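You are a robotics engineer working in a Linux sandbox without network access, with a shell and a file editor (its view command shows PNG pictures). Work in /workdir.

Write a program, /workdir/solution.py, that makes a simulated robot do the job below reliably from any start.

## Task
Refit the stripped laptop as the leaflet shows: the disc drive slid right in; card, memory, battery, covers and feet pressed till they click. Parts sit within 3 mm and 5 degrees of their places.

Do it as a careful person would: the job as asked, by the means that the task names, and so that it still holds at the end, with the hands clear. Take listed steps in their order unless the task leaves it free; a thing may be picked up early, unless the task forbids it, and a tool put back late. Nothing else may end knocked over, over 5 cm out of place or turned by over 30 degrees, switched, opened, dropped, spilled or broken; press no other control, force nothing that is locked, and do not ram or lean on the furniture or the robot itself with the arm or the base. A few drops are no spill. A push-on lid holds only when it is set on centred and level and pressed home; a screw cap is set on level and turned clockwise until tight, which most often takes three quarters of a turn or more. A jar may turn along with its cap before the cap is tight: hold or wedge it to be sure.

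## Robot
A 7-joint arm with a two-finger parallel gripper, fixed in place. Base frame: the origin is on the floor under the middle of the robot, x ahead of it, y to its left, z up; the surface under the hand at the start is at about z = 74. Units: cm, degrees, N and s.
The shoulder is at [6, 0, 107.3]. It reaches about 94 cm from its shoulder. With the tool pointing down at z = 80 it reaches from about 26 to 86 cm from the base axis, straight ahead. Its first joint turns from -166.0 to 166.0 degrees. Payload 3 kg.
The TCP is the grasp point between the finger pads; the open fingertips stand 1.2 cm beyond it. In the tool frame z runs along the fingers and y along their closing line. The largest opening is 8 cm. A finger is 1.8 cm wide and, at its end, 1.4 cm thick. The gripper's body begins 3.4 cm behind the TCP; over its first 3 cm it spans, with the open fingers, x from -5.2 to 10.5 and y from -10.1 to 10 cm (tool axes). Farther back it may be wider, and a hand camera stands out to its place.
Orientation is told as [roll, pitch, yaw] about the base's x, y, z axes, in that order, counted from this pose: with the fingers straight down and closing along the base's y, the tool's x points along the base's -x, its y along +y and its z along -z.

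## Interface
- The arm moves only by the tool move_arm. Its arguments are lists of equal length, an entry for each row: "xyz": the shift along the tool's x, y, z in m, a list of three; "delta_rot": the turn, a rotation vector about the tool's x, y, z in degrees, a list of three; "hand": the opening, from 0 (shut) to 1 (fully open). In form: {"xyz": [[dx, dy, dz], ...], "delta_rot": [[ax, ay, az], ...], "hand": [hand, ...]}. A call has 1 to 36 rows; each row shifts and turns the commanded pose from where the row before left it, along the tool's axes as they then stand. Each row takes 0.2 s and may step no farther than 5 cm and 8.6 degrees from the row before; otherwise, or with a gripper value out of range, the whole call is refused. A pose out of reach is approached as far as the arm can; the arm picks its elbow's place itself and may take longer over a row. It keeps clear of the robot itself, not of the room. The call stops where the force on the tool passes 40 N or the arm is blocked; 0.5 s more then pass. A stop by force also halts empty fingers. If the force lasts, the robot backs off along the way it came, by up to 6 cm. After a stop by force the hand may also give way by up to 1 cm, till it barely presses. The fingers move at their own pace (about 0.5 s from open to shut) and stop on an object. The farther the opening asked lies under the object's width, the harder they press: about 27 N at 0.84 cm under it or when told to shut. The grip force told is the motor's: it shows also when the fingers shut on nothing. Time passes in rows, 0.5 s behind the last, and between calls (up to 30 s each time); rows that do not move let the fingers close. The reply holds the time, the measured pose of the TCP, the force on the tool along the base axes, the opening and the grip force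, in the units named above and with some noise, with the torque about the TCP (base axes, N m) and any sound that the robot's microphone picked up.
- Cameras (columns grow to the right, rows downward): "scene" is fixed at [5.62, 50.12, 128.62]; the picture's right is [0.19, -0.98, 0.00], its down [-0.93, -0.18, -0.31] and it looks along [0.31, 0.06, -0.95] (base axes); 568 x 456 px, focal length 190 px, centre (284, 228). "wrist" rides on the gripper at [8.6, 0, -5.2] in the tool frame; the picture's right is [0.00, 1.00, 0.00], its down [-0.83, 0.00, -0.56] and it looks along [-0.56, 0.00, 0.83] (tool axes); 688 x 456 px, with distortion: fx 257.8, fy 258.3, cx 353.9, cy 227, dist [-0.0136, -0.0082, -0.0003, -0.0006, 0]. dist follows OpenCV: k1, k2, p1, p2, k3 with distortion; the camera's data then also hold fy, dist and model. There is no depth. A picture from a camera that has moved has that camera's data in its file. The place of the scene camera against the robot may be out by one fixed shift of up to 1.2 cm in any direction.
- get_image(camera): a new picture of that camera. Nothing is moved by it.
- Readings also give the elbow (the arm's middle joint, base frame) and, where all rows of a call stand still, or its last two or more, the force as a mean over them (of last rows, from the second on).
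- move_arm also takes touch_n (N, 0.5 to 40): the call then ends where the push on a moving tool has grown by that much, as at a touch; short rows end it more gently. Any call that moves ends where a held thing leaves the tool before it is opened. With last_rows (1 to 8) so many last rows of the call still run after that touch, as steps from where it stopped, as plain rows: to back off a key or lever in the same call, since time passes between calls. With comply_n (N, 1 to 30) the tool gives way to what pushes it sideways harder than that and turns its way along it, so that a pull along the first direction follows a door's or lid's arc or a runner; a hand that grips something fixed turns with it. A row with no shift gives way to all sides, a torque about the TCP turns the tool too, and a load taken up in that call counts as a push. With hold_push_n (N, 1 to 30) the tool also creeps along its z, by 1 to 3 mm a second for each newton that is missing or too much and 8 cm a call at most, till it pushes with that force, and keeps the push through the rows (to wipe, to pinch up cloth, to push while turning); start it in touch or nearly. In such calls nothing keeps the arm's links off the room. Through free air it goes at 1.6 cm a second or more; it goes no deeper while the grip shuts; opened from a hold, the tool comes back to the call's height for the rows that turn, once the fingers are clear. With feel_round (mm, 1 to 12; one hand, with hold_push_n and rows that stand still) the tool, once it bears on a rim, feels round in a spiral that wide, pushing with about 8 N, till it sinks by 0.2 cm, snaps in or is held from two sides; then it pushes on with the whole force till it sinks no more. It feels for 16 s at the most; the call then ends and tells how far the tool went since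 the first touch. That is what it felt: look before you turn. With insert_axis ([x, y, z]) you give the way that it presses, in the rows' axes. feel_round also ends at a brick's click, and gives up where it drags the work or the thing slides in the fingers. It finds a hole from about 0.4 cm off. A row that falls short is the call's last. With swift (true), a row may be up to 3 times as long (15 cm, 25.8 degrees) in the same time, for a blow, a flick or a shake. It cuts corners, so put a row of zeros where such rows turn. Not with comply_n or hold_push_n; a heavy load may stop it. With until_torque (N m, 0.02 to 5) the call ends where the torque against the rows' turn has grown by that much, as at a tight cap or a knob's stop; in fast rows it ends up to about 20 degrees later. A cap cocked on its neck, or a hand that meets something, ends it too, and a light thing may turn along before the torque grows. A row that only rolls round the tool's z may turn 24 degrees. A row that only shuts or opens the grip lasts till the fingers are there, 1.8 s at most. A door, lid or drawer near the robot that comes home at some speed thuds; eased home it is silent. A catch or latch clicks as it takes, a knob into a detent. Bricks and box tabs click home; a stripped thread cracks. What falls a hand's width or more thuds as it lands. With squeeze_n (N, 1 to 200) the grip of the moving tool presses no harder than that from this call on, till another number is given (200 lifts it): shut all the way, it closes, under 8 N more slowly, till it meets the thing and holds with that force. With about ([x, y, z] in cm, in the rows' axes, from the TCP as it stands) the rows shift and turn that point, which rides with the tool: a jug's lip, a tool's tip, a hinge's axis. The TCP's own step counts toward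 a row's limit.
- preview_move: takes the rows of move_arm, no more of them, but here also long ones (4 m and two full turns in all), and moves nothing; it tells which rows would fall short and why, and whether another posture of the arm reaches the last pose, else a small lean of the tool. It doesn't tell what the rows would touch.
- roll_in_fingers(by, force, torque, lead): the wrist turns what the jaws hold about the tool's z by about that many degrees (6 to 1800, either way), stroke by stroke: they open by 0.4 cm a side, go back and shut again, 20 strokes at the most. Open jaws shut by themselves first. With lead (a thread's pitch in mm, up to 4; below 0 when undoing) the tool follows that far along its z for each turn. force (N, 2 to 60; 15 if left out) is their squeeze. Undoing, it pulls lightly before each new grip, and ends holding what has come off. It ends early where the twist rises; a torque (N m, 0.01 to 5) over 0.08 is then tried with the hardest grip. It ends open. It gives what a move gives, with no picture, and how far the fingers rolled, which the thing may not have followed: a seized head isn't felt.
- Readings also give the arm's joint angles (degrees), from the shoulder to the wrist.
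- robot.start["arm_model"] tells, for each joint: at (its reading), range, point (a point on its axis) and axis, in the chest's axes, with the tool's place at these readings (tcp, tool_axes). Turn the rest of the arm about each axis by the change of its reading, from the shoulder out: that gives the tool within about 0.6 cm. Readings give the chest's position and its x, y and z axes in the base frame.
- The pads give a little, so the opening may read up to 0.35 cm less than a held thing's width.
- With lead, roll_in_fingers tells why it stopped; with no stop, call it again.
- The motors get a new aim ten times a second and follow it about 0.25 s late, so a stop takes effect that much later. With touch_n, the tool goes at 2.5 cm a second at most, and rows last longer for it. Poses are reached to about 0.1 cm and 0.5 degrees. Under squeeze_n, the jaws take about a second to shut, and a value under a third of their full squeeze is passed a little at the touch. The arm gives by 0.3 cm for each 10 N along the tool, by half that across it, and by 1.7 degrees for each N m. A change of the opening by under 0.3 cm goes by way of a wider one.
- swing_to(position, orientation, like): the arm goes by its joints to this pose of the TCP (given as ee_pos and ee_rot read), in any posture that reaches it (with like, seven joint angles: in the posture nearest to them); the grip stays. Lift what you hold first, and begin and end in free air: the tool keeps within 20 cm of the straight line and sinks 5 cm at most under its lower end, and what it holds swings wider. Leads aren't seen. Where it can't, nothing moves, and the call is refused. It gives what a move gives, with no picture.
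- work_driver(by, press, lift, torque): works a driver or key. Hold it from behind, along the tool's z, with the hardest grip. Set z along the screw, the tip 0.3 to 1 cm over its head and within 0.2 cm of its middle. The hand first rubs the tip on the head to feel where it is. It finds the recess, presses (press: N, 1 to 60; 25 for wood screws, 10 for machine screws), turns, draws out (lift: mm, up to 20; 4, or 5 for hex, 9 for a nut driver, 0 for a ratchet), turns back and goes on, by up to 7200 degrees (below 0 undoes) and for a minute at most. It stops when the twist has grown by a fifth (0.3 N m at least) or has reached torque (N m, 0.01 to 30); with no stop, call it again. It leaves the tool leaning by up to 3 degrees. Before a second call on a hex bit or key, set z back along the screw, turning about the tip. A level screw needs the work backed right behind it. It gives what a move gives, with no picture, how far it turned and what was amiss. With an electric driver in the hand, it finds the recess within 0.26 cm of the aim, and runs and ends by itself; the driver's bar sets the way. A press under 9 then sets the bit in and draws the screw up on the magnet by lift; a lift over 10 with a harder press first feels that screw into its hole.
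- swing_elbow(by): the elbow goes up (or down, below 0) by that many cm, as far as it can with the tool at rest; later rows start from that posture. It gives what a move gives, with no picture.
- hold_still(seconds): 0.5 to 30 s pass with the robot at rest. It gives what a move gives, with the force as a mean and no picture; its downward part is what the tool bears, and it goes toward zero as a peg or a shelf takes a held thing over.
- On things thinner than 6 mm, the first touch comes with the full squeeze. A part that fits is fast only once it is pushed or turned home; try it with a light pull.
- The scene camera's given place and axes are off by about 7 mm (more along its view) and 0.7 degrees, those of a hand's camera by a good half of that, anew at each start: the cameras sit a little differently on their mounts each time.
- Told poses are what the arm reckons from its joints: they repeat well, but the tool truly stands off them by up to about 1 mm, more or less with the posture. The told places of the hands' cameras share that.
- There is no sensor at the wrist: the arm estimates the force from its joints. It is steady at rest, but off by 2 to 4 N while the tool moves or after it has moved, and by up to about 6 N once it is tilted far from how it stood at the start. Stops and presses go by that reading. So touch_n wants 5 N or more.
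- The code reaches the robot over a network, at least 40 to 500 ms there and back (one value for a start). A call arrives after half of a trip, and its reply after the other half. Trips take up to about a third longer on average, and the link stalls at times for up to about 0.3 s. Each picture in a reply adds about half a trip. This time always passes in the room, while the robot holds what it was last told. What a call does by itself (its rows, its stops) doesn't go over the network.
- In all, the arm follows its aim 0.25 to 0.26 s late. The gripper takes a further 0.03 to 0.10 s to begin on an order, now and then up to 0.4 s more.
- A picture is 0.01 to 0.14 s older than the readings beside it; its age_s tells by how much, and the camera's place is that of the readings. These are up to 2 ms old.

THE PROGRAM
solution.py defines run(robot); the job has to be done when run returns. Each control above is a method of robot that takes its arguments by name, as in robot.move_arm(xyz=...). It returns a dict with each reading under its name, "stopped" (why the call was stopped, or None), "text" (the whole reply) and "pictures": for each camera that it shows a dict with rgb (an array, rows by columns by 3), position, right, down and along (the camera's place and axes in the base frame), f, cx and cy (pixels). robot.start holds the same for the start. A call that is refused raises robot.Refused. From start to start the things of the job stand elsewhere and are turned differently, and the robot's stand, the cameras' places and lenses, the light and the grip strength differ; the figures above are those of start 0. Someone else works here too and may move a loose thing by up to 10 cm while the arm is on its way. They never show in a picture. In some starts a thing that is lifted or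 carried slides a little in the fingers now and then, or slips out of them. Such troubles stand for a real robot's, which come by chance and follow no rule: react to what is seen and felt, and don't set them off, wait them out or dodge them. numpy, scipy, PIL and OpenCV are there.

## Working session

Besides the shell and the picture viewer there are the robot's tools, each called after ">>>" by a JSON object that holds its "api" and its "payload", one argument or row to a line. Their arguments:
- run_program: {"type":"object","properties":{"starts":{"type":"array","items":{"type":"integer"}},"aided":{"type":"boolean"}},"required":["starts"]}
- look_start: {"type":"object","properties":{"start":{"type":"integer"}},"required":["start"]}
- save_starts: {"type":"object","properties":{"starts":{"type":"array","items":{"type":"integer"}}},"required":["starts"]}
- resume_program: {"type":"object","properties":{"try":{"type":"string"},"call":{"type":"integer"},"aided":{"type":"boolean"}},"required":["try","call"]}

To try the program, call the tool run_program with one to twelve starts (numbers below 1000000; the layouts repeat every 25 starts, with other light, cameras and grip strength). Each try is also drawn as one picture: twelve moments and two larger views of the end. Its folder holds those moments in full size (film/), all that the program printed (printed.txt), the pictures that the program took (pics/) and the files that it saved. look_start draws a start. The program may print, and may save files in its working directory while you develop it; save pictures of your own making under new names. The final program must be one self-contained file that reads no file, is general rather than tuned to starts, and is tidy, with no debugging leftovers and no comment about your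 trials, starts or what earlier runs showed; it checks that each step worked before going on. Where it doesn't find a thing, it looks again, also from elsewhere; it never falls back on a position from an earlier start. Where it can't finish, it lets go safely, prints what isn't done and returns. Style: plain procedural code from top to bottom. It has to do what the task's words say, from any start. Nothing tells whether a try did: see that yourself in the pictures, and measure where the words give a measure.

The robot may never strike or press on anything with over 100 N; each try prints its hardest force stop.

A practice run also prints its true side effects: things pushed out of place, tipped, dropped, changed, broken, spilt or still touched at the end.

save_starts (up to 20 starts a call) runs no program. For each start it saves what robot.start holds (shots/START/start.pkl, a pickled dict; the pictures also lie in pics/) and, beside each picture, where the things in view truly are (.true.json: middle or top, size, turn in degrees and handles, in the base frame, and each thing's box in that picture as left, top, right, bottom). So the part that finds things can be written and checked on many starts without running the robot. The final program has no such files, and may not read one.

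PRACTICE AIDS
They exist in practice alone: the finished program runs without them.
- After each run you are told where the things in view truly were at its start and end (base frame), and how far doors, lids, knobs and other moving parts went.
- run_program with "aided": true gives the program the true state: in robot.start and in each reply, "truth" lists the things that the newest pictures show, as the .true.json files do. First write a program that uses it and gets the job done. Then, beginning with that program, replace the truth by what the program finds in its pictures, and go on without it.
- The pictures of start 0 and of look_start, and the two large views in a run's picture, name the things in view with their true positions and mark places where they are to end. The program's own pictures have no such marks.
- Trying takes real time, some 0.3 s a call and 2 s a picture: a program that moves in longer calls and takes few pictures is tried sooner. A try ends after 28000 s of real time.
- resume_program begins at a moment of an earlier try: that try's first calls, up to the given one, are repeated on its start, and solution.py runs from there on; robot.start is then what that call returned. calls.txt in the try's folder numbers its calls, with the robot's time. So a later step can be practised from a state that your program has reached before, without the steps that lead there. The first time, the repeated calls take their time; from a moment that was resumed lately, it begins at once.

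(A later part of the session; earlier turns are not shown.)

```bash
cd /workdir; cat src/00_head.py src/30_motion.py
```

```text
"""Refits the stripped laptop in the order of its leaflet.

Lengths are in cm, angles in degrees, and poses are 4 x 4 matrices in the base frame. The laptop's frame lies on the
bench under its middle, with x to the right and y toward the battery bay, as in the leaflet's view from above. A part's
frame lies in its underside and has the laptop's axes once the part is fitted.
"""
import cv2
import numpy as np
from scipy.spatial.transform import Rotation

BENCH = 74.0  # the height of the bench, roughly
TRIES = 20  # for each part


# ---------------------------------------------------------------- poses

def pose(position=(0, 0, 0), yaw=0.0):
    T = turn([0, 0, yaw])
    T[:3, 3] = position
    return T


def turn(vector, about=(0, 0, 0)):
    T = np.eye(4)
    T[:3, :3] = cv2.Rodrigues(np.radians(np.asarray(vector, float)))[0]
    T[:3, 3] = about - T[:3, :3] @ about
    return T


def inverse(T):
    return np.linalg.inv(T)


def apply(T, points):
    return np.asarray(points, float) @ T[:3, :3].T + T[:3, 3]


def raised(T, height):
    return pose([0, 0, height]) @ T


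def wrap(angle, period=360.0):
    return (angle + period / 2) % period - period / 2


def yaw_of(T):
    return np.degrees(np.arctan2(T[1, 0] - T[0, 1], T[0, 0] + T[1, 1]))


def tilt_of(T):
    return np.degrees(np.arccos(np.clip(T[2, 2], -1, 1)))


def gap(A, B):
    """The shift and the rotation vector, along the base axes, that lead from pose A to pose B."""
    return np.r_[B[:3, 3] - A[:3, 3], Rotation.from_matrix(B[:3, :3] @ A[:3, :3].T).as_rotvec(degrees=True)]


def moved(T, step):
    return pose(step[:3]) @ turn(step[3:], T[:3, 3]) @ T


def length(vector):
    return float(np.linalg.norm(vector))


def grid(*ticks):
    return np.stack(np.meshgrid(*ticks), -1).reshape(-1, len(ticks))


# ---------------------------------------------------------------- the arm

FLIP = np.diag([-1.0, 1.0, -1.0, 1.0])
TIP = 1.23  # from the TCP to the fingertips
CRUISE = 7.5  # the TCP's height over the bench on the empty hand's way
HOVER = 2.4  # how far before a grip the hand stops to look
DOWN = np.array([0.0, 0.0, -1.0])


def hand_at(position, yaw, pitch=0.0):
    """A tool pose with the fingers down and the camera looking toward yaw; pitch turns its look farther down."""
    return pose(position, yaw) @ turn([0, pitch, 0]) @ FLIP


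def backed(tool, distance):
    return tool @ pose([0, 0, -distance])


def tool_of(reading):
    T = pose(reading["ee_pos"])
    T[:3, :3] = Rotation.from_euler("xyz", reading["ee_rot"], degrees=True).as_matrix()
    return T @ FLIP


def forward(job, joints):
    """The tool's pose at these joint angles, and its Jacobian."""
    model = job["arm"]
    T, axes, points = pose(job["chest"]), [], []
    for axis, point, angle in zip(np.array(model["axis"]), model["point"], joints - np.array(model["at"])):
        axes.append(T[:3, :3] @ axis)
        points.append(apply(T, point))
        T = T @ turn(axis * angle, point)
    tool = pose(model["tcp"])
    tool[:3, :3] = np.array(model["tool_axes"]).T
    tool = T @ tool
    return tool, np.c_[np.radians(np.cross(axes, tool[:3, 3] - points)), np.array(axes) / 3].T


def bearing(job, position):
    return np.degrees(np.arctan2(position[1] - job["shoulder"][1], position[0] - job["shoulder"][0]))


def radius(job, position):
    return length((position - job["shoulder"])[:2])


def solve(job, target, joints):
    """Joint angles near the given ones that reach the pose with the same swivel of the elbow, or None."""
    low, high = job["limits"]
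    for _ in range(25):
        tool, jacobian = forward(job, joints)
        error = gap(tool, target) / [1, 1, 1, 3, 3, 3]
        if length(error) < 0.02:
            return joints
        jacobian[:, 2] = 0
        step = jacobian.T @ np.linalg.solve(jacobian @ jacobian.T + 1e-4 * np.eye(6), error)
        joints = np.clip(joints + step * min(1, 25 / np.abs(step).max()), low + 0.5, high - 0.5)
    return None


def posture(job, *targets):
    """Joint angles for the first pose from which the arm can go on through the others, and how easy that is (0 to 7).

    An easy posture has the elbow up and is well away from joint limits and singular postures.
    """
    low, high = job["limits"]
    toward, middle = bearing(job, targets[0][:3, 3]), (low[6] + high[6]) / 2
    best, best_ease = None, 0.0
    for swivel in (0, -25, 25, -55, 55, -82, 82):
        roll = middle + wrap(toward - yaw_of(targets[0] @ FLIP) + 0.5 * swivel - middle)
        path, ease = [np.array([toward - swivel, 25, swivel, 140, -0.7 * swivel, 35, roll])], 7 - abs(swivel) / 60
        for target in targets:
            path.append(solve(job, target, path[-1]) if ease > best_ease else None)
            if path[-1] is None:
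                break
            room = np.minimum(path[-1] - low, high - path[-1]) - [4, 4, 4, 0.8, 4, 4, 4]
            freedom = np.degrees(np.linalg.svd(forward(job, path[-1])[1])[1][-1])
            ease = min(ease, min(freedom, 4) + min(room.min() / 3, 3) - abs(swivel) / 60) if room.min() > 0 else 0
        else:
            if ease > best_ease:
                best, best_ease = path[1], ease
    return best, best_ease


def listen(job, reading):
    """Notes which part near the hand is heard to snap home, or to pop out again."""
    parts = [(length((seat_of(job, part) - job["tool"])[:2, 3]), part) for part in job["parts"] if part["name"] in CLICKS]
    for word in str(reading.get("heard", "")).split():
        for distance, part in sorted(parts, key=lambda pair: pair[0]):
            if ("snap" in word or "click" in word) and not part["clicked"] and part["placed"] and distance < 12:
                part["clicked"] = True
                break
            if "pop" in word and part["clicked"]:
                part.update(clicked=False, fitted=False, pose=seat_of(job, part))
                break


def note(job, reading, aim):
    """Keeps a reply and the commanded pose; tells whether the move ran to its end."""
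    whole = not reading["stopped"] and not any(key.startswith("out of reach") for key in reading)
    job["reading"], job["tool"] = reading, tool_of(reading)
    job["aim"] = aim if whole else job["tool"]
    listen(job, reading)
    return whole


def move(job, *targets, step=3.0, rest=0, opening=None, **options):
    """Takes the tool along straight lines through the targets, by step cm a row, and rests for some rows."""
    if opening is not None:
        job["opening"] = float(np.clip(opening, 0, 8))
    rows, T = [], job["aim"]
    for target in targets:
        way = gap(T, target)
        count = int(max(1, np.ceil(length(way[:3]) / step), np.ceil(length(way[3:]) / min(8, 8 * step))))
        for _ in range(count):
            rows.append((T[:3, :3].T @ way[:3] / count / 100, T[:3, :3].T @ way[3:] / count, moved(T, way / count)))
            T = rows[-1][2]
    rows += [(np.zeros(3), np.zeros(3), T)] * rest
    for first in range(0, len(rows), 36):
        shifts, turns, aims = zip(*rows[first:first + 36])
        reading = job["robot"].move_arm(xyz=np.array(shifts).tolist(), delta_rot=np.array(turns).tolist(),
                                        hand=[job["opening"] / 8] * len(aims), **options)
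        if not note(job, reading, aims[-1]):
            return False
    return True


def settle(job, target):
    """Brings the tool to the target, making up for what the arm falls short by."""
    whole = move(job, target, step=0.5, touch_n=8)
    for _ in range(3):
        error = gap(job["tool"], target)[:3]
        if not whole or length(error) > 0.5 or length(error * [1, 1, 0.7]) < 0.05:
            break
        whole = move(job, pose(0.7 * error) @ job["aim"])
    return whole


def ease_in(job, target, way, first, last=0.0, give=0.2):
    """Takes the tool along the way in short stages, from first to last cm before the target.

    It ends early at a click, or where the tool is held back so that the arm gives by so many cm (about 3 N a mm).
    It tells how far is left to the target.
    """
    whole = settle(job, pose(-way * first) @ target)
    stages = max(1, int(np.ceil((first - last) / 0.28)))
    for left in np.linspace(first, last, stages + 1)[:-1]:
        if not whole or (target - job["tool"])[:3, 3] @ way > left + give or job["reading"].get("heard"):
            break
        whole = move(job, pose(way * (first - last) / stages) @ job["aim"], step=0.15)
    return (target - job["tool"])[:3, 3] @ way


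def swing(job, target, joints):
    angles = Rotation.from_matrix((target @ FLIP)[:3, :3]).as_euler("xyz", degrees=True)
    try:
        reading = job["robot"].swing_to(position=target[:3, 3].tolist(), orientation=angles.tolist(), like=joints.tolist())
    except job["robot"].Refused:
        return False
    return note(job, reading, target)


def hops(job, first, last, depth=0):
    """Postures that lead from the first to the last so that the tool keeps near the straight line between them."""
    A, B = forward(job, first)[0], forward(job, last)[0]
    leans = [gap(np.eye(4), pose(yaw=-yaw_of(T @ FLIP)) @ T @ FLIP)[3:] for T in (A, B)]
    nearest = min(36, radius(job, A[:3, 3]), radius(job, B[:3, 3]))
    strays = False
    for share in (0.25, 0.75, 0.5):
        joints = first + share * (last - first)
        tool, position = forward(job, joints)[0], A[:3, 3] + share * (B - A)[:3, 3]
        position += pose(yaw=bearing(job, position))[:3, 0] * max(0, nearest - radius(job, position))
        wanted = pose(position, yaw_of(tool @ FLIP)) @ turn(leans[0] + share * (leans[1] - leans[0])) @ FLIP
        error = gap(wanted, tool)
        strays |= length(error[:3]) > 2.5 or error[2] < -0.4 or length(error[3:]) > 5
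    if not strays:
        return [last]
    for nearer in (0, 1.5, 4) if depth < 4 else ():
        middle = solve(job, pose(-nearer * pose(yaw=bearing(job, position))[:3, 0]) @ wanted, joints)
        if middle is not None:
            halves = hops(job, first, middle, depth + 1), hops(job, middle, last, depth + 1)
            return None if None in halves else halves[0] + halves[1]
    return None


def ranged(job, tool, near, far=np.inf):
    """The pose shifted away from the shoulder or toward it, till the wrist is between these distances from it."""
    wrist = backed(tool, 21)[:3, 3]
    return pose(pose(yaw=bearing(job, wrist))[:3, 0] * (np.clip(radius(job, wrist), near, far) - radius(job, wrist))) @ tool


def way_down(job, target, height):
    """Poses that lead down toward the target from cruising height; they keep the wrist well out from the shoulder."""
    over = raised(target, max(0.0, job["laptop"][2, 3] + height - target[2, 3]))
    if radius(job, backed(over, 21)[:3, 3]) > 33:
        return [over]
    return [ranged(job, over, 35), raised(over, -min(over[2, 3] - target[2, 3], 1.4 if job["hold"] is None else 0.0))]


def cruise(job, tool):
    """The TCP's height at which the hand, turned like this, takes what it holds safely over everything."""
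    if job["hold"] is None:
        return CRUISE
    corners = corners_of(job["held"]["name"], tool @ job["hold"]) - tool[:3, 3]
    top = max([3.2] + [corners_of(part["name"], part["seat"])[:, 2].max() for part in job["parts"] if part["fitted"]])
    return top + 1.3 + max(TIP + 0.3, np.max(0.09 * np.linalg.norm(corners[:, :2], axis=1) - corners[:, 2]))


def swings(job, start, ends):
    """The postures by which the arm swings from where it is, round the leaflet, to the first of the ends; or None."""
    stops, path = [ends], [np.array(job["reading"]["joint angles"])]
    if job["leaflet"] is not None:
        behind = pose(yaw=yaw_of(job["leaflet"]))[:3, 1]
        for T in (ends[0], start):
            depth = (T - job["leaflet"])[:3, 3] @ behind + 12
            if depth > 0:
                stops.insert(0, [pose(-behind * (depth + 1)) @ T])
    for stop in stops:
        joints = posture(job, *stop)[0]
        leg = None if joints is None else hops(job, path[-1], joints)
        if leg is None:
            return None
        path += leg
    return path[1:]


def travel(job, target, *later):
    """Takes the tool over everything on the bench to the target or over it, in a posture that suits the later poses."""
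    down = way_down(job, target, cruise(job, target))
    if posture(job, *down, target, *later)[0] is None:
        return False
    up = way_down(job, job["aim"], cruise(job, job["aim"]))[::-1]
    if length(gap(job["aim"], up[-1])) > 0.2 and not move(job, *up, step=1.5):
        return False
    path = swings(job, job["aim"], [*down, target, *later])
    if path is None and move(job, ranged(job, job["aim"], 43, 62), step=2):
        down.insert(0, ranged(job, down[0], 43, 62))
        path = swings(job, job["aim"], [*down, target, *later])
    if path is None or not all(swing(job, forward(job, joints)[0], joints) for joints in path[:-1]):
        return False
    return swing(job, down[0], path[-1]) and move(job, *down[1:], step=1.5)


def width(job):
    return job["reading"]["gripper_width"]


def look(job):
    """A new view from the hand's camera, placed by the calibrated mount."""
    reading = job["robot"].get_image(camera="wrist")
    listen(job, reading)
    view = make_view(reading["pictures"]["wrist"])
    view["tool"] = view["camera"] @ inverse(job["told mount"])
    view["tool"][:3, 3] = job["tool"][:3, 3]
    view["camera"] = view["tool"] @ job["mount"]
    view["blockers"] = [(shape(finger_pieces(width(job)), 0.1), view["tool"])]
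    job["tool"] = view["tool"]
    return classify(view, white_of([view]) if job["white"] is None else job["white"])


def calibrate(job, views, laptop):
    """Fits the camera's mount and the laptop's pose together, to the edges of the laptop and of the open fingers."""
    prior = np.diag(1 / np.square([2, 2, 1, 0.05, 0.05, 5, 0.5, 0.5, 0.5, 0.6, 0.6, 0.6]))
    for reach in (5, 4, 4, 3, 3, 2, 2, 1.5, 1.5):
        normal = prior.copy()
        pull = prior @ np.r_[gap(laptop, pose(laptop[:3, 3], yaw_of(laptop))), gap(job["mount"], job["told mount"])]
        for view in views:
            fingers, bare = dict(view["blockers"][0][0], solids=[]), dict(view, blockers=[])
            for thing, T, seen_by, share in ((SHAPES["laptop"], laptop, view, 1), (fingers, view["tool"], bare, 0)):
                points, slopes, offsets, clarity, _ = match_edges(seen_by, thing, T, [], reach)
                axes, eye = view["tool"][:3, :3], view["camera"][:3, 3]
                rows = np.c_[share * slopes, share * np.radians(np.cross(points - T[:3, 3], slopes)),
                             -slopes @ axes, -np.radians(np.cross(points - eye, slopes)) @ axes]
                weighted = rows.T * trust(offsets, clarity, reach) * (0.1 if share else 1)
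                normal, pull = normal + weighted @ rows, pull + weighted @ offsets
        step = np.linalg.solve(normal, pull)
        laptop, job["mount"] = moved(laptop, step[:6]), moved(job["mount"], step[6:])
        for view in views:
            view["camera"] = view["tool"] @ job["mount"]
    return laptop


def mount_from_fingers(job, views):
    """A first estimate of the camera's mount: the shift that lays the open fingers' dark pads on those in the views."""
    view = dict(views[0], camera=job["told mount"])
    grey = np.log(np.mean([v["image"].mean(2) for v in views], axis=0) + 10)
    pads = views[0]["blockers"][0][0]
    outward = np.array([(0, 0, 1), (0, -1, 0), (-1.5, 0, 0), (0, 0, 1), (0, 1, 0), (-1.5, 0, 0)])[pads["lines"]]
    best = np.zeros(3)
    for spread, apart in ((1.0, 0.14), (0.25, 0.06)):
        shifts = best + np.mgrid[-1:1:21j, -1:1:21j, -1:1:21j].reshape(3, -1).T * spread
        outer, inner = (sample(grey, project(view, pads["points"] + s * outward - shifts[:, None])) for s in (apart, -apart))
        best = shifts[np.argmax((outer - inner).mean(1))]
    job["mount"] = pose(best) @ job["told mount"]
    for view in views:
        view["camera"] = view["tool"] @ job["mount"]


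def begin(robot):
    start = robot.start
    tool, chest = tool_of(start), np.array(start["chest position"])
    told = inverse(tool) @ camera_of(start["pictures"]["wrist"])
    return {"robot": robot, "reading": start, "tool": tool, "aim": tool, "opening": 8.0, "chest": chest,
            "arm": start["arm_model"], "held": None, "hold": None,
            "shoulder": chest + start["arm_model"]["point"][0], "told mount": told, "mount": told,
            "limits": np.array(start["arm_model"]["range"]).T, "white": None, "laptop": pose([0, 0, BENCH]), "leaflet": None,
            "stands": np.zeros((0, 3)),
            "parts": [{"name": name, "seat": seat, "pose": None, "placed": False, "clicked": False, "fitted": False,
                       "tried": [], "doubts": []} for name, seat in STEPS]}
```

```bash
cd /workdir; cat src/60_place.py src/70_drive.py src/90_run.py
```

```text
# ---------------------------------------------------------------- fitting

def seating(job, part):
    """The tool's pose that seats the held part, and the height over it at which the fingers can let go, if any."""
    grasp = inverse(job["hold"])
    return seat_of(job, part) @ grasp, release_height(job, part, grasp, width(job), 0.25)


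def line_up(job, part):
    """Looks at the held part and the laptop together, and gives the seating that follows from that."""
    for followed in (False, True):
        view = look(job)
        if not track_held(job, part, view):
            break
        if track_laptop(job, [view], False) > 0.55 or followed:
            return seating(job, part)
        if not (follow_laptop(job) and holding(job) and travel(job, seating(job, part)[0])):
            break
    return None, None


def put_in(job, part):
    """Lowers the held part into its seat, feeling round if it catches, and lets go; tells whether it got that far."""
    goal, lift = seating(job, part)
    if lift is None or not travel(job, goal):
        return False
    goal, lift = line_up(job, part)
    for x, y in ((0, 0), (0, 0), (0.12, 0), (-0.12, 0), (0, 0.1), (0, -0.1), (0.25, 0), (-0.25, 0), (0, 0)):
        if lift is not None:
            hover = raised(goal, max(entry_height(part), lift + 0.2) + 0.1)
            move(job, hover, step=0.5, rest=1, touch_n=8 if job["aim"][2, 3] > hover[2, 3] else 40)
            goal, lift = line_up(job, part)
        if lift is None:
            return False
        part["placed"], goal = True, pose(pose(yaw=yaw_of(goal @ FLIP))[:3, :2] @ [x, y]) @ goal
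        beyond = 0.28 if part["name"] in CLICKS and not lift else 0.0
        left = ease_in(job, goal, DOWN, max(entry_height(part), lift + 0.2), lift - beyond, give=0.25)
        if part["clicked"] or left < max(lift + 0.14, entry_height(part) - 0.7) or not holding(job):
            break
    let_go(job)
    part["pose"] = seat_of(job, part)
    return True


def inspect(job, part):
    """How far the part is off its seat, in two close views: three shifts and three turns, or None if it isn't there."""
    views = [look_at(job, middle_of(part["name"], seat_of(job, part)), side) for side in (-50, 50)]
    track_laptop(job, views)
    thing, seat = in_clutter(SHAPES[part["name"]]), seat_of(job, part)
    size = np.ptp(thing["points"], axis=0)
    guesses = [seat @ pose([0, 0, z]) @ turn(np.degrees([x / size[1], y / size[0], 0])) for z, x, y in
               ((0, 0, 0), (0.3, 0, 0), (0.6, 0, 0), (0.2, 0.4, 0), (0.2, -0.4, 0), (0.2, 0, 0.4), (0.2, 0, -0.4))]
    fits = [refit(job, part, T, views, [0.2, 0.2, 0.2, 4, 4, 3]) for T in guesses + [pin_down(job, part, seat, views)[0]]]
    colours = likeness(thing, np.array([T for T, _ in fits]), views)
    found, support = fits[np.argmax([support for _, support in fits] + colours)]
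    if support < 0.35:
        return None
    part["pose"] = found
    return gap(np.eye(4), inverse(seat) @ found)


def press(job, part, give):
    """Presses on the part's middle with the shut fingers; till it clicks, they rub it toward its seat and round it.

    A part that clicks before it is right down is pressed on. A battery that lies right down without a click has missed
    its catch, and is drawn back to where it can be gripped.
    """
    top = SHAPES[part["name"]]["solids"][:2, 1, 2].max() + 0.03
    tools = [seat_of(job, part) @ hand_at([0, 0, top + TIP], GRIPS[part["name"]][0][3] + flip) for flip in (0, 180)]
    tool = max(tools, key=lambda tool: ease_of(job, tool))
    off = gap(seat_of(job, part), part["pose"])[:3]
    rub = [(0, 1.1)] if part["name"] == "battery" and off[2] < 0.2 else [(0, 0), *circle(0, 0, 0.25)[::4], (0, 0)]
    if travel(job, tool) and move(job, rest=2, opening=0):
        ease_in(job, pose(off * [1, 1, 0]) @ tool, DOWN, max(0.0, off[2]) + 0.5, -give, give)
        for shift in rub:
            if not part["clicked"]:
                depth = tool[2, 3] - job["tool"][2, 3] + min(give, 0.5)
                move(job, pose(job["laptop"][:3, :2] @ shift) @ raised(tool, -depth), step=0.1)
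        if part["clicked"] and job["tool"][2, 3] > tool[2, 3] + 0.03:
            move(job, raised(job["aim"], tool[2, 3] - job["aim"][2, 3] - 0.45), step=0.15, rest=2)
        move(job, job["tool"], raised(job["tool"], 2.5), step=0.5)


def bed_fins(job, part):
    """Tells by touch whether the heat pipe's fins are right down, after rubbing them off the fan's guides if need be."""
    tools = [seat_of(job, part) @ hand_at([10.7, 2.0, 1.13 + TIP], yaw) for yaw in (90, -90)]
    tool = max(tools, key=lambda tool: ease_of(job, tool))
    if not travel(job, tool) or not move(job, rest=2, opening=0):
        return False
    if ease_in(job, tool, DOWN, 0.7, -0.15, give=0.15) > 0.14:
        move(job, pose(0.35 * job["laptop"][:3, 1]) @ raised(tool, -0.1), step=0.06, rest=2)
    height = job["tool"][2, 3] - tool[2, 3]
    move(job, job["tool"], raised(job["tool"], 2.5), step=0.5)
    return height < 0.24


def secure(job, part):
    """Checks that the part sits right and has clicked if it is to, pressing it where it lies in its seat but isn't home."""
    for give in (0.45, 0.7, None) if part["name"] in CLICKS else (0.15, 0.2, None):
        if part["clicked"]:
            return True
        off = inspect(job, part)
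        if off is None or length(off[:2]) > 0.5 or length(off[3:5]) > 18 or abs(off[5]) > 6:
            return False
        if part["name"] not in CLICKS and off[2] < 0.13 and length(off[:2]) < 0.2 and length(off[3:]) < 2.5:
            return part["name"] != "heat pipe" or bed_fins(job, part)
        if part["name"] == "foot" and give != 0.45 and off[2] < 0.12:
            part["pose"] = part["pose"] @ FOOT_ROLLS[2]
            return False
        if give:
            press(job, part, give)
    return False


def park_battery(job, part):
    """Lays the battery into its open bay a little behind its seat, to be taken by its top edges and pressed home."""
    seat = part["seat"]
    part["seat"] = pose([0, 0.9, 0]) @ seat
    for _ in range(TRIES):
        if pick_up(job, part) and put_in(job, part):
            break
        if holding(job):
            set_aside(job, part)
    part.update(seat=seat, placed=False)


def fit_part(job, part):
    """Fetches the part, sets it into its seat and secures it; starts afresh from wherever it lies if that fails."""
    if part["name"] == "battery" and not part["placed"]:
        park_battery(job, part)
    if part["placed"] and secure(job, part):
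        return True
    for _ in range(TRIES):
        if pick_up(job, part):
            put_in(job, part)
        if holding(job):
            set_aside(job, part)
        elif at_seat(job, part, 0.45):
            part["placed"] = True
            if secure(job, part):
                return True
    return False


# ---------------------------------------------------------------- the disc drive

def drag(job, part, point, path):
    """Presses the open fingertips on the drive at this point of its top and slides it through the level poses of the path."""
    start, things = part["pose"], things_besides(job, part)
    height = job["laptop"][2, 3] + BEFORE_BAY[2] if tilt_of(start) > 3 else start[2, 3]
    levels = [pose([*T[:2, 3], height], yaw_of(T)) for T in [start] + path]
    best, best_ease = None, 0.0
    for yaw in range(0, 360, 30):
        touch = pose([*point, 1.28], yaw) @ turn([0, 3, 0]) @ hand_at([-0.7, 0, TIP], 0)
        tools = [T @ touch for T in levels[:-1:1 + len(levels) // 8] + levels[-1:]]
        if all(hand_clear(job, tool, 8, 8.6, things) for tool in tools):
            ease = posture(job, *way_down(job, tools[0], CRUISE), *tools)[1] / (1 + abs(touch[:2, 1] @ point))
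            if ease > best_ease:
                best, best_ease, hold = tools, ease, inverse(touch)
    if best is None or not travel(job, *best) or not move(job, rest=1, opening=8):
        return False
    ease_in(job, best[0], DOWN, 0.3, -0.45, give=0.3)
    way = [raised(T @ inverse(hold), job["tool"][2, 3] - best[0][2, 3] - 0.42) for T in levels]
    for _ in range(3):
        if move(job, *way, step=0.45):
            break
        way = way[np.argmin([length(gap(job["tool"], tool)) for tool in way]):]
    part["pose"] = job["tool"] @ hold
    move(job, raised(job["tool"], 2), step=0.5)
    return True


def line_up_drive(job, part):
    """Slides the drive to where it has room to turn, turns it, and brings it before its bay.

    It turns while it slides round in small loops, for its stand then hardly resists the turn.
    """
    yaw = wrap(yaw_of(part["pose"]) - yaw_of(job["laptop"]))
    clear, before = job["before bay"], job["laptop"] @ pose([-24.6, -3.8, 0])
    if tilt_of(part["pose"]) > 3:
        uphill = part["pose"][2, :2] / length(part["pose"][2, :2])
        return drag(job, part, 2.5 * uphill, [clear @ pose(yaw=yaw)])
    if abs(yaw) < 6:
        return drag(job, part, np.zeros(2), [before])
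    angles = np.linspace(yaw, 0, int(abs(yaw) / 3) + 2)
    loops = [clear @ pose([0.6 * np.cos(angle / 4.5), 1.2 * np.sin(angle / 4.5), 0], angle) for angle in angles]
    return drag(job, part, np.zeros(2), loops + [before]) or drag(job, part, np.zeros(2), loops[:len(loops) // 2])


def start_drive(job, part):
    """Slides one far corner of the drive into the bay and against its wall, and then the other."""
    corners = ((-17.3, -9.65, 3), (-16.3, -9.7, 3), (-16.2, -10.15, 3), (-16.0, -10.12, 0), (-14.8, -9.98, 0))
    path = [job["laptop"] @ pose([x, y, 0], yaw) @ pose([-6.67, 6.38, 0]) for x, y, yaw in corners]
    return drag(job, part, np.array([-2.5, 0.0]), path)


def push_drive(job, part):
    """Pushes on the drive's front plate with the sides of the fingers; tells whether it is home then."""
    front = apply(inverse(job["laptop"]) @ part["pose"], [-6.67, 0, 0])[0]
    for yaw in (0, 180):
        first, last = (job["laptop"] @ hand_at([x, -3.6, 1.8 + TIP], yaw) for x in (front - 1.6, -18.12))
        if travel(job, first, last) and move(job, raised(first, 1.8), step=1.0, opening=1.2):
            if not move(job, first, step=0.3, touch_n=6):
                return False
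            ease_in(job, last, job["laptop"][:3, 0], 0.4, -0.12, give=0.12)
            pushed = job["tool"]
            move(job, pose(-0.7 * job["laptop"][:3, 0]) @ pushed, step=0.4)
            part["pose"] = part["pose"] @ pose([apply(inverse(part["pose"]), pushed[:3, 3])[0] + 7.57, 0, 0])
            views = [look_at(job, apply(job["laptop"], [-18, -3.6, 2]), side, 8) for side in (-90, -20)]
            track_laptop(job, views)
            part["pose"], support = refit(job, part, part["pose"], views, [0.2, 0.05, 0.02, 0.1, 0.1, 0.2])
            return support > 0.3 and length(gap(seat_of(job, part), part["pose"])[:2]) < 0.22
    return False


def fit_drive(job, part):
    """Takes the drive a step nearer home each time, going by where it is seen to lie."""
    for _ in range(TRIES):
        if not locate(job, part):
            return False
        if length((inverse(job["laptop"]) @ part["pose"])[:2, 3] - [-20, -3.6]) < 6:
            views = [look_at(job, apply(job["laptop"], [-17, -3.6, 2]), side, 10) for side in (-75, 0)]
            track_laptop(job, views)
            part["pose"] = refit(job, part, part["pose"], views, [0.2, 0.2, 0.05, 0.3, 0.3, 1])[0]
        off = gap(np.eye(4), inverse(seat_of(job, part)) @ part["pose"])
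        if off[0] < -15.5 or abs(off[1]) > 1 or length(off[3:]) > 5:
            line_up_drive(job, part)
        elif off[0] < -12:
            start_drive(job, part)
        elif push_drive(job, part):
            return True
    return False


# ---------------------------------------------------------------- the job

def run(robot):
    job = begin(robot)
    if not find_laptop(job):
        print("Not done: the laptop wasn't found.")
        return
    find_parts(job)
    for _ in range(2 * len(STEPS)):
        part = next((part for part in job["parts"] if not part["fitted"]), None)
        if part is None or not (fit_drive(job, part) if part["name"] == "drive" else fit_part(job, part)):
            break
        part["fitted"] = True
    look_at(job, apply(job["laptop"], [0, 5, 0]), 0, 18, 10)
    missing = [part["name"] for part in job["parts"] if not part["fitted"]]
    print("Not fitted: " + ", ".join(missing) + "." if missing else "All parts are fitted.")
```

```bash
cd /workdir; cat src/50_pick.py
```

```text
# ---------------------------------------------------------------- picking up

def ease_of(job, tool):
    """How easily the arm brings the tool down to this pose: from 0, not at all, to 7."""
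    hover = backed(tool, HOVER)
    return posture(job, *way_down(job, hover, CRUISE), hover, tool)[1]


def alike(job, part):
    """The poses that the part may as well be taken to lie in: the one turned least from its seat, and more for a foot."""
    off = wrap(yaw_of(part["pose"]) - yaw_of(job["laptop"]))
    poses = [part["pose"] @ pose(yaw=wrap(off, TURNS.get(part["name"], 360)) - off)]
    if part["name"] == "foot":
        poses.append(poses[0] @ pose(yaw=180))
        if 45 < tilt_of(part["pose"]) < 135 and not part["placed"]:
            poses += [T @ FOOT_ROLLS[2] for T in poses]
    return poses


def entry_height(part):
    """A height over the seat at which the part is clear of the seat's walls."""
    return 2.1 if part["name"] == "battery" else 1.0 if part["name"] == "disk" else 0.8


def room_to_open(job, part, tool, breadth, margin):
    """Whether fingers that hold the part at this pose can open by the margin, with room to spare from other parts."""
    return (hand_clear(job, raised(tool, -0.02), breadth, breadth + margin, [(SHAPES["laptop"], job["laptop"])])
            and hand_clear(job, raised(tool, -0.08), breadth - 0.3, breadth + margin + 0.6, parts_besides(job, part)))


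def release_height(job, part, grasp, breadth, margin=0.3):
    """How far over its seat the fingers have room to let go of the part; None if they can't bring it near enough."""
    for lift in np.arange(0, 1.3, 0.04):
        if room_to_open(job, part, raised(seat_of(job, part) @ grasp, lift), breadth, margin):
            return lift
    return None


def grasps(job, part, T, quarter):
    """Ways to grip the part at this pose: each with a cost, the pose, a label, the tool's pose in its frame, and the width.

    A part is carried in a full grip; one that lies at its seat is better taken by the fingertips, to set it deeper.
    A foot can also be taken by an end, or from a side that lies so many quarter turns from its top.
    """
    ways, leeway = [], LEEWAY.get(part["name"], 0)
    depth_cost = 1 if at_seat(job, part) and not quarter else 10
    pitches = (0, 10, -10, 20, -20, 30, -30, 38, 47, -47) + (68, -68, 90, -90) * (part["name"] == "foot")
    for rank, (x, y, tip, yaw, breadth) in enumerate(GRIPS[part["name"]]):
        for flip, short, aside in grid((0, 180), (0, 0.25, 0.5), sorted({0, leeway, -leeway})):
            place = FOOT_ROLLS[quarter] @ pose([x, y, 0], yaw) @ pose([aside, 0, 0], flip)
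            slope = np.degrees(np.arcsin(np.clip((T @ place)[2, 1], -1, 1)))
            label = (rank, aside, short)
            failures = sum(2 * (other[:2] == label[:2]) + (other[0] == rank) + (other == label) for other in part["tried"])
            cost = rank + short * depth_cost + 4 * (aside != 0) + 1.5 * failures + 3 * (quarter % 2)
            for pitch, roll in grid(pitches, (0.0, -slope / 2, -slope) if 3 < abs(slope) < 42 else 0.0):
                height = tip + short + 0.9 * abs(np.sin(np.radians(pitch))) - breadth / 2 * abs(np.sin(np.radians(roll)))
                grasp = place @ turn([roll, 0, 0]) @ backed(hand_at([0, 0, height], 0, pitch), TIP)
                lean = tilt_of(grasp @ FLIP) + abs(pitch) / 5 if quarter else abs(pitch)
                if tilt_of(T @ grasp @ FLIP) < 65 and not (short and abs(pitch) > 50):
                    ways.append((cost + lean / 8 + abs(roll) / 4, T, label, grasp, breadth + 0.2 * abs(place[2, 1])))
    return ways


def crowding(job, tool, narrow, wide):
    """A cost for the edges of stands that the fingers would come down on."""
    x, y, z = apply(inverse(tool), job["stands"]).T
    return min(16, np.sum((np.abs(x) < 0.95) & (np.abs(y) > narrow / 2 + 0.1) & (np.abs(y) < wide / 2 + 1.5) & (z < TIP - 0.1)))


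def choose_grasp(job, part):
    """The best grip that is in reach and clear of other things, if possible one that also serves at the seat."""
    things = things_besides(job, part)
    floor = corners_of(part["name"], part["pose"])[:, 2].min()
    if part["name"] != "foot":
        floor = min(floor, job["laptop"][2, 3] + 0.45)
    best, best_cost = None, np.inf
    quarters = range(4 if part["name"] == "foot" and tilt_of(part["pose"]) > 45 else 1)
    ways = [way for T in alike(job, part) for quarter in quarters for way in grasps(job, part, T, quarter)]
    for cost, T, label, grasp, breadth in sorted(ways, key=lambda way: way[0]):
        tool, seated = T @ grasp, seat_of(job, part) @ grasp
        openings = [min(8, breadth + margin) for margin in (1.8, 1.0, 0.6, 0.3) if cost < best_cost]
        for extra, opening in sorted({(1 / (wide - breadth) + crowding(job, tool, breadth, wide), wide) for wide in openings}):
            lowest = apply(tool, grid((-0.9, 0.9), (-opening / 2 - 1.35, opening / 2 + 1.35), TIP))[:, 2].min()
            if (cost + extra < best_cost and lowest > floor - 0.06
                    and hand_clear(job, tool, breadth, opening + 0.2 * (opening - breadth), things)):
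                here = ease_of(job, tool)
                if here:
                    there, lift = ease_of(job, seated), release_height(job, part, grasp, breadth)
                    twist = max(abs(wrap(yaw_of(end @ FLIP) - bearing(job, end[:3, 3]))) for end in (tool, seated))
                    total = cost + extra + twist / 400 + (7 - here) / 6
                    total += 14 if lift is None or not there else 4 * lift / entry_height(part) + (7 - there) / 6
                    if total < best_cost:
                        best, best_cost, part["pose"] = (label, grasp, breadth, opening), total, T
                break
    return best


def refit(job, part, T, views, slack):
    return fit(SHAPES[part["name"]], T, views, slack, things_besides(job, part))


def grip(job, part, label, grasp, breadth, opening):
    """Goes down to the part, checking that it is still there, and shuts the fingers; tells whether they hold it."""
    hover = backed(part["pose"] @ grasp, HOVER)
    part["tried"].append(label)
    if not travel(job, hover, part["pose"] @ grasp) or not move(job, hover, step=1.0, opening=opening, rest=1):
        return False
    views, slack = [look(job)], [0.1, 0.1, 0.01, 0.1, 0.1, 0.7]
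    found, support = refit(job, part, part["pose"], views, slack)
    if part["name"] == "foot":
        support = max(support, refit(job, part, found @ FOOT_ROLLS[1], views, slack)[1])
    if support < 0.35 - doubt(part, found):
        part["tried"].pop()
        part["doubts"].append((middle_of(part["name"], found), 0.08))
        return False
    part["pose"], target, spare = found, found @ grasp, 0.5 - label[2]
    among_stands = min(2.2, job["laptop"][2, 3] + 1.7 + TIP - target[2, 3])
    if ease_in(job, target, target[:3, 2], max(0.55 + spare / 2, among_stands), give=0.15) < 0.33 + spare / 2:
        if (job["aim"] - job["tool"])[:3, 3] @ target[:3, 2] > 0.06:
            move(job, backed(job["tool"], 0.03))
        hold = inverse(job["tool"]) @ found
        hold[1, 3] = inverse(grasp)[1, 3]
        if not move(job, rest=3, opening=0):
            move(job, backed(job["tool"], -0.1), rest=3)
        if 0.75 * breadth - 0.2 < width(job) < breadth + 0.2:
            job.update({"held": part, "hold": hold, "held width": width(job), "held support": 0.5})
            part["tried"].pop()
            return True
        if width(job) < 0.2 and len(part["tried"]) > 1:
            part["doubts"].append((middle_of(part["name"], found), 0.15))
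            part["pose"] = None
        move(job, rest=2, opening=opening)
    move(job, backed(job["tool"], 2.5), step=0.6)
    return False


def holding(job):
    """Whether the part is still in the fingers; if it has slipped out, its place is no longer known."""
    if job["hold"] is not None and width(job) < min(0.2, job["held width"] / 2):
        job["hold"] = job["held"]["pose"] = None
    return job["hold"] is not None


def sideways(job):
    """Whether the fingers hold the part by its top and its underside."""
    return abs(job["hold"][1, 2]) > 0.69


def track_held(job, part, view):
    """Brings the part's pose in the hand up to date, for it may slide there; tells whether it is still held well."""
    if not holding(job):
        return False
    thing, axes = SHAPES[part["name"]], view["tool"][:3, :3]
    found, support = fit(thing, view["tool"] @ job["hold"], [view], [0.15, 0.08, 0.04, 0.4, 2, 1], axes=axes)
    if support < 0.8 * job["held support"]:
        guesses = [view["tool"] @ pose([x, 0, z]) @ turn([0, pitch, 0], [0, 0, 1]) @ job["hold"]
                   for x, z, pitch in grid(np.arange(-1.2, 1.3, 0.3), (-0.5, -0.25, 0, 0.25), (-24, -16, -8, 0, 8, 16, 24))]
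        fits = [fit(thing, T, [view], [0.3, 0.1, 0.2, 3, 6, 2], axes=axes) for T in guesses]
        gains = [better - support - 0.012 * length(gap(found, other)[3:]) for other, better in fits]
        if max(gains) > (0.3 if part["name"] == "foot" else 0.08):
            found, support = fits[np.argmax(gains)]
    job["hold"], job["held support"], part["pose"] = inverse(view["tool"]) @ found, support, found
    return support > 0.25 and abs(width(job) - job["held width"]) < 0.7


def let_go(job):
    """Eases off, opens the fingers a little and draws them off the part."""
    if job["aim"][2, 3] < job["tool"][2, 3] - 0.15:
        move(job, raised(job["aim"], job["tool"][2, 3] - job["aim"][2, 3] - 0.08), step=0.3)
    move(job, rest=2, opening=width(job) + 0.52)
    move(job, backed(job["aim"], 2.2), step=0.4)
    job["hold"] = None


def draw_near(job, part, distance=4.5):
    """Draws a part toward the robot, but not toward the bench's edge, with the shut fingertips on its top."""
    solids, things = SHAPES[part["name"]]["solids"], things_besides(job, part)
    tops = [[*(low + high)[:2] / 2, high[2]] for low, high in solids if high[2] > solids[:, 1, 2].max() - 0.1]
    top = min(apply(part["pose"], tops), key=lambda point: length(point - middle_of(part["name"], part["pose"])))
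    toward, inward = bearing(job, top), job["laptop"][:3, 1]
    shift = -distance * pose(yaw=toward)[:3, 0]
    pull = pose(shift - inward * min(0, shift @ inward + max(0, apply(inverse(job["laptop"]), top)[1] + 6)))
    for side, pitch in grid(range(0, 360, 30), (3, 20, 40, 55)):
        tool = hand_at(top, toward + side, pitch) @ pose([0.8, 0, -TIP])
        if all(hand_clear(job, T, 0, 0, things) for T in (tool, pull @ tool)) and travel(job, tool, pull @ tool):
            move(job, rest=2, opening=0)
            ease_in(job, tool, DOWN, 0.5, -0.4, give=0.2)
            move(job, pull @ job["aim"], step=0.4, touch_n=15)
            part["pose"] = pose((job["tool"] - tool)[:3, 3] * [1, 1, 0]) @ part["pose"]
            move(job, raised(job["tool"], 2), step=0.5)
            return


def pick_up(job, part):
    """Finds, grips and lifts the part; tells whether it is then held well. One that can't be gripped is drawn nearer."""
    if not locate(job, part):
        return False
    choice = choose_grasp(job, part)
    if choice is None and not at_seat(job, part, 0.45):
        draw_near(job, part)
    if choice is None or not grip(job, part, *choice):
        return False
    move(job, raised(job["aim"], 2.0), step=0.5)
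    if part["name"] == "foot" and job["held width"] < 1.7 and (job["held width"] > 1.4) != sideways(job):
        job["hold"] = job["hold"] @ FOOT_ROLLS[1]
    return track_held(job, part, look(job))


def set_aside(job, part):
    """Sets the held part down, as upright as the hand allows, to take a better grip.

    It goes on the laptop's flat left half; a foot, which hardly shows there, goes on the drive's empty stand.
    """
    things, leans = things_besides(job, part), (0, 8, -8, 16, -16, 24, -24)
    spots = [(-9.7, -0.5, 3.2), (-9.7, -7, 3.2), (-9.7, 3.5, 3.2)]
    if part["name"] == "foot":
        spots, leans = [(inverse(job["laptop"]) @ job["before bay"])[:3, 3]], leans + (98, -98, 106, -106, 114, -114, 180)
    for lean, yaw, number in sorted(grid(leans, np.arange(-180, 180, 30), range(len(spots))),
                                    key=lambda way: abs(way[0]) + abs(way[1]) / 100 + way[2]):
        if not holding(job):
            return
        T = job["laptop"] @ pose(yaw=yaw) @ turn([90 * sideways(job), 0, 0]) @ turn(job["hold"][1, :3] * lean)
        T[:3, 3] += apply(job["laptop"], spots[number]) - middle_of(part["name"], T)
        corners = apply(inverse(job["laptop"]), corners_of(part["name"], T))
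        tool = T @ inverse(job["hold"])
        tips = apply(inverse(job["laptop"]) @ tool, grid((-0.9, 0.9), (-width(job) / 2 - 1.8, width(job) / 2 + 1.8), TIP))
        tool = raised(tool, spots[number][2] + 0.03 - min(corners[:, 2].min(), tips[:, 2].min()))
        toward = yaw_of(tool @ FLIP) + 180 * (lean < -90)
        next_grip = backed(hand_at(middle_of(part["name"], raised(T, 1)), toward, 50 * (abs(lean) > 90)), TIP)
        if (np.ptp(corners[:, 0]) < 11 and hand_clear(job, tool, width(job), width(job) + 0.8, things)
                and hand_clear(job, next_grip, 0, 0, things) and ease_of(job, next_grip) > 3 and travel(job, tool)):
            ease_in(job, tool, DOWN, 0.55, give=0.12)
            break
    else:
        move(job, raised(job["aim"], job["laptop"][2, 3] + TIP - job["aim"][2, 3]), step=0.3, touch_n=6)
    if holding(job):
        part["pose"], part["tried"] = job["tool"] @ job["hold"], []
        let_go(job)
```

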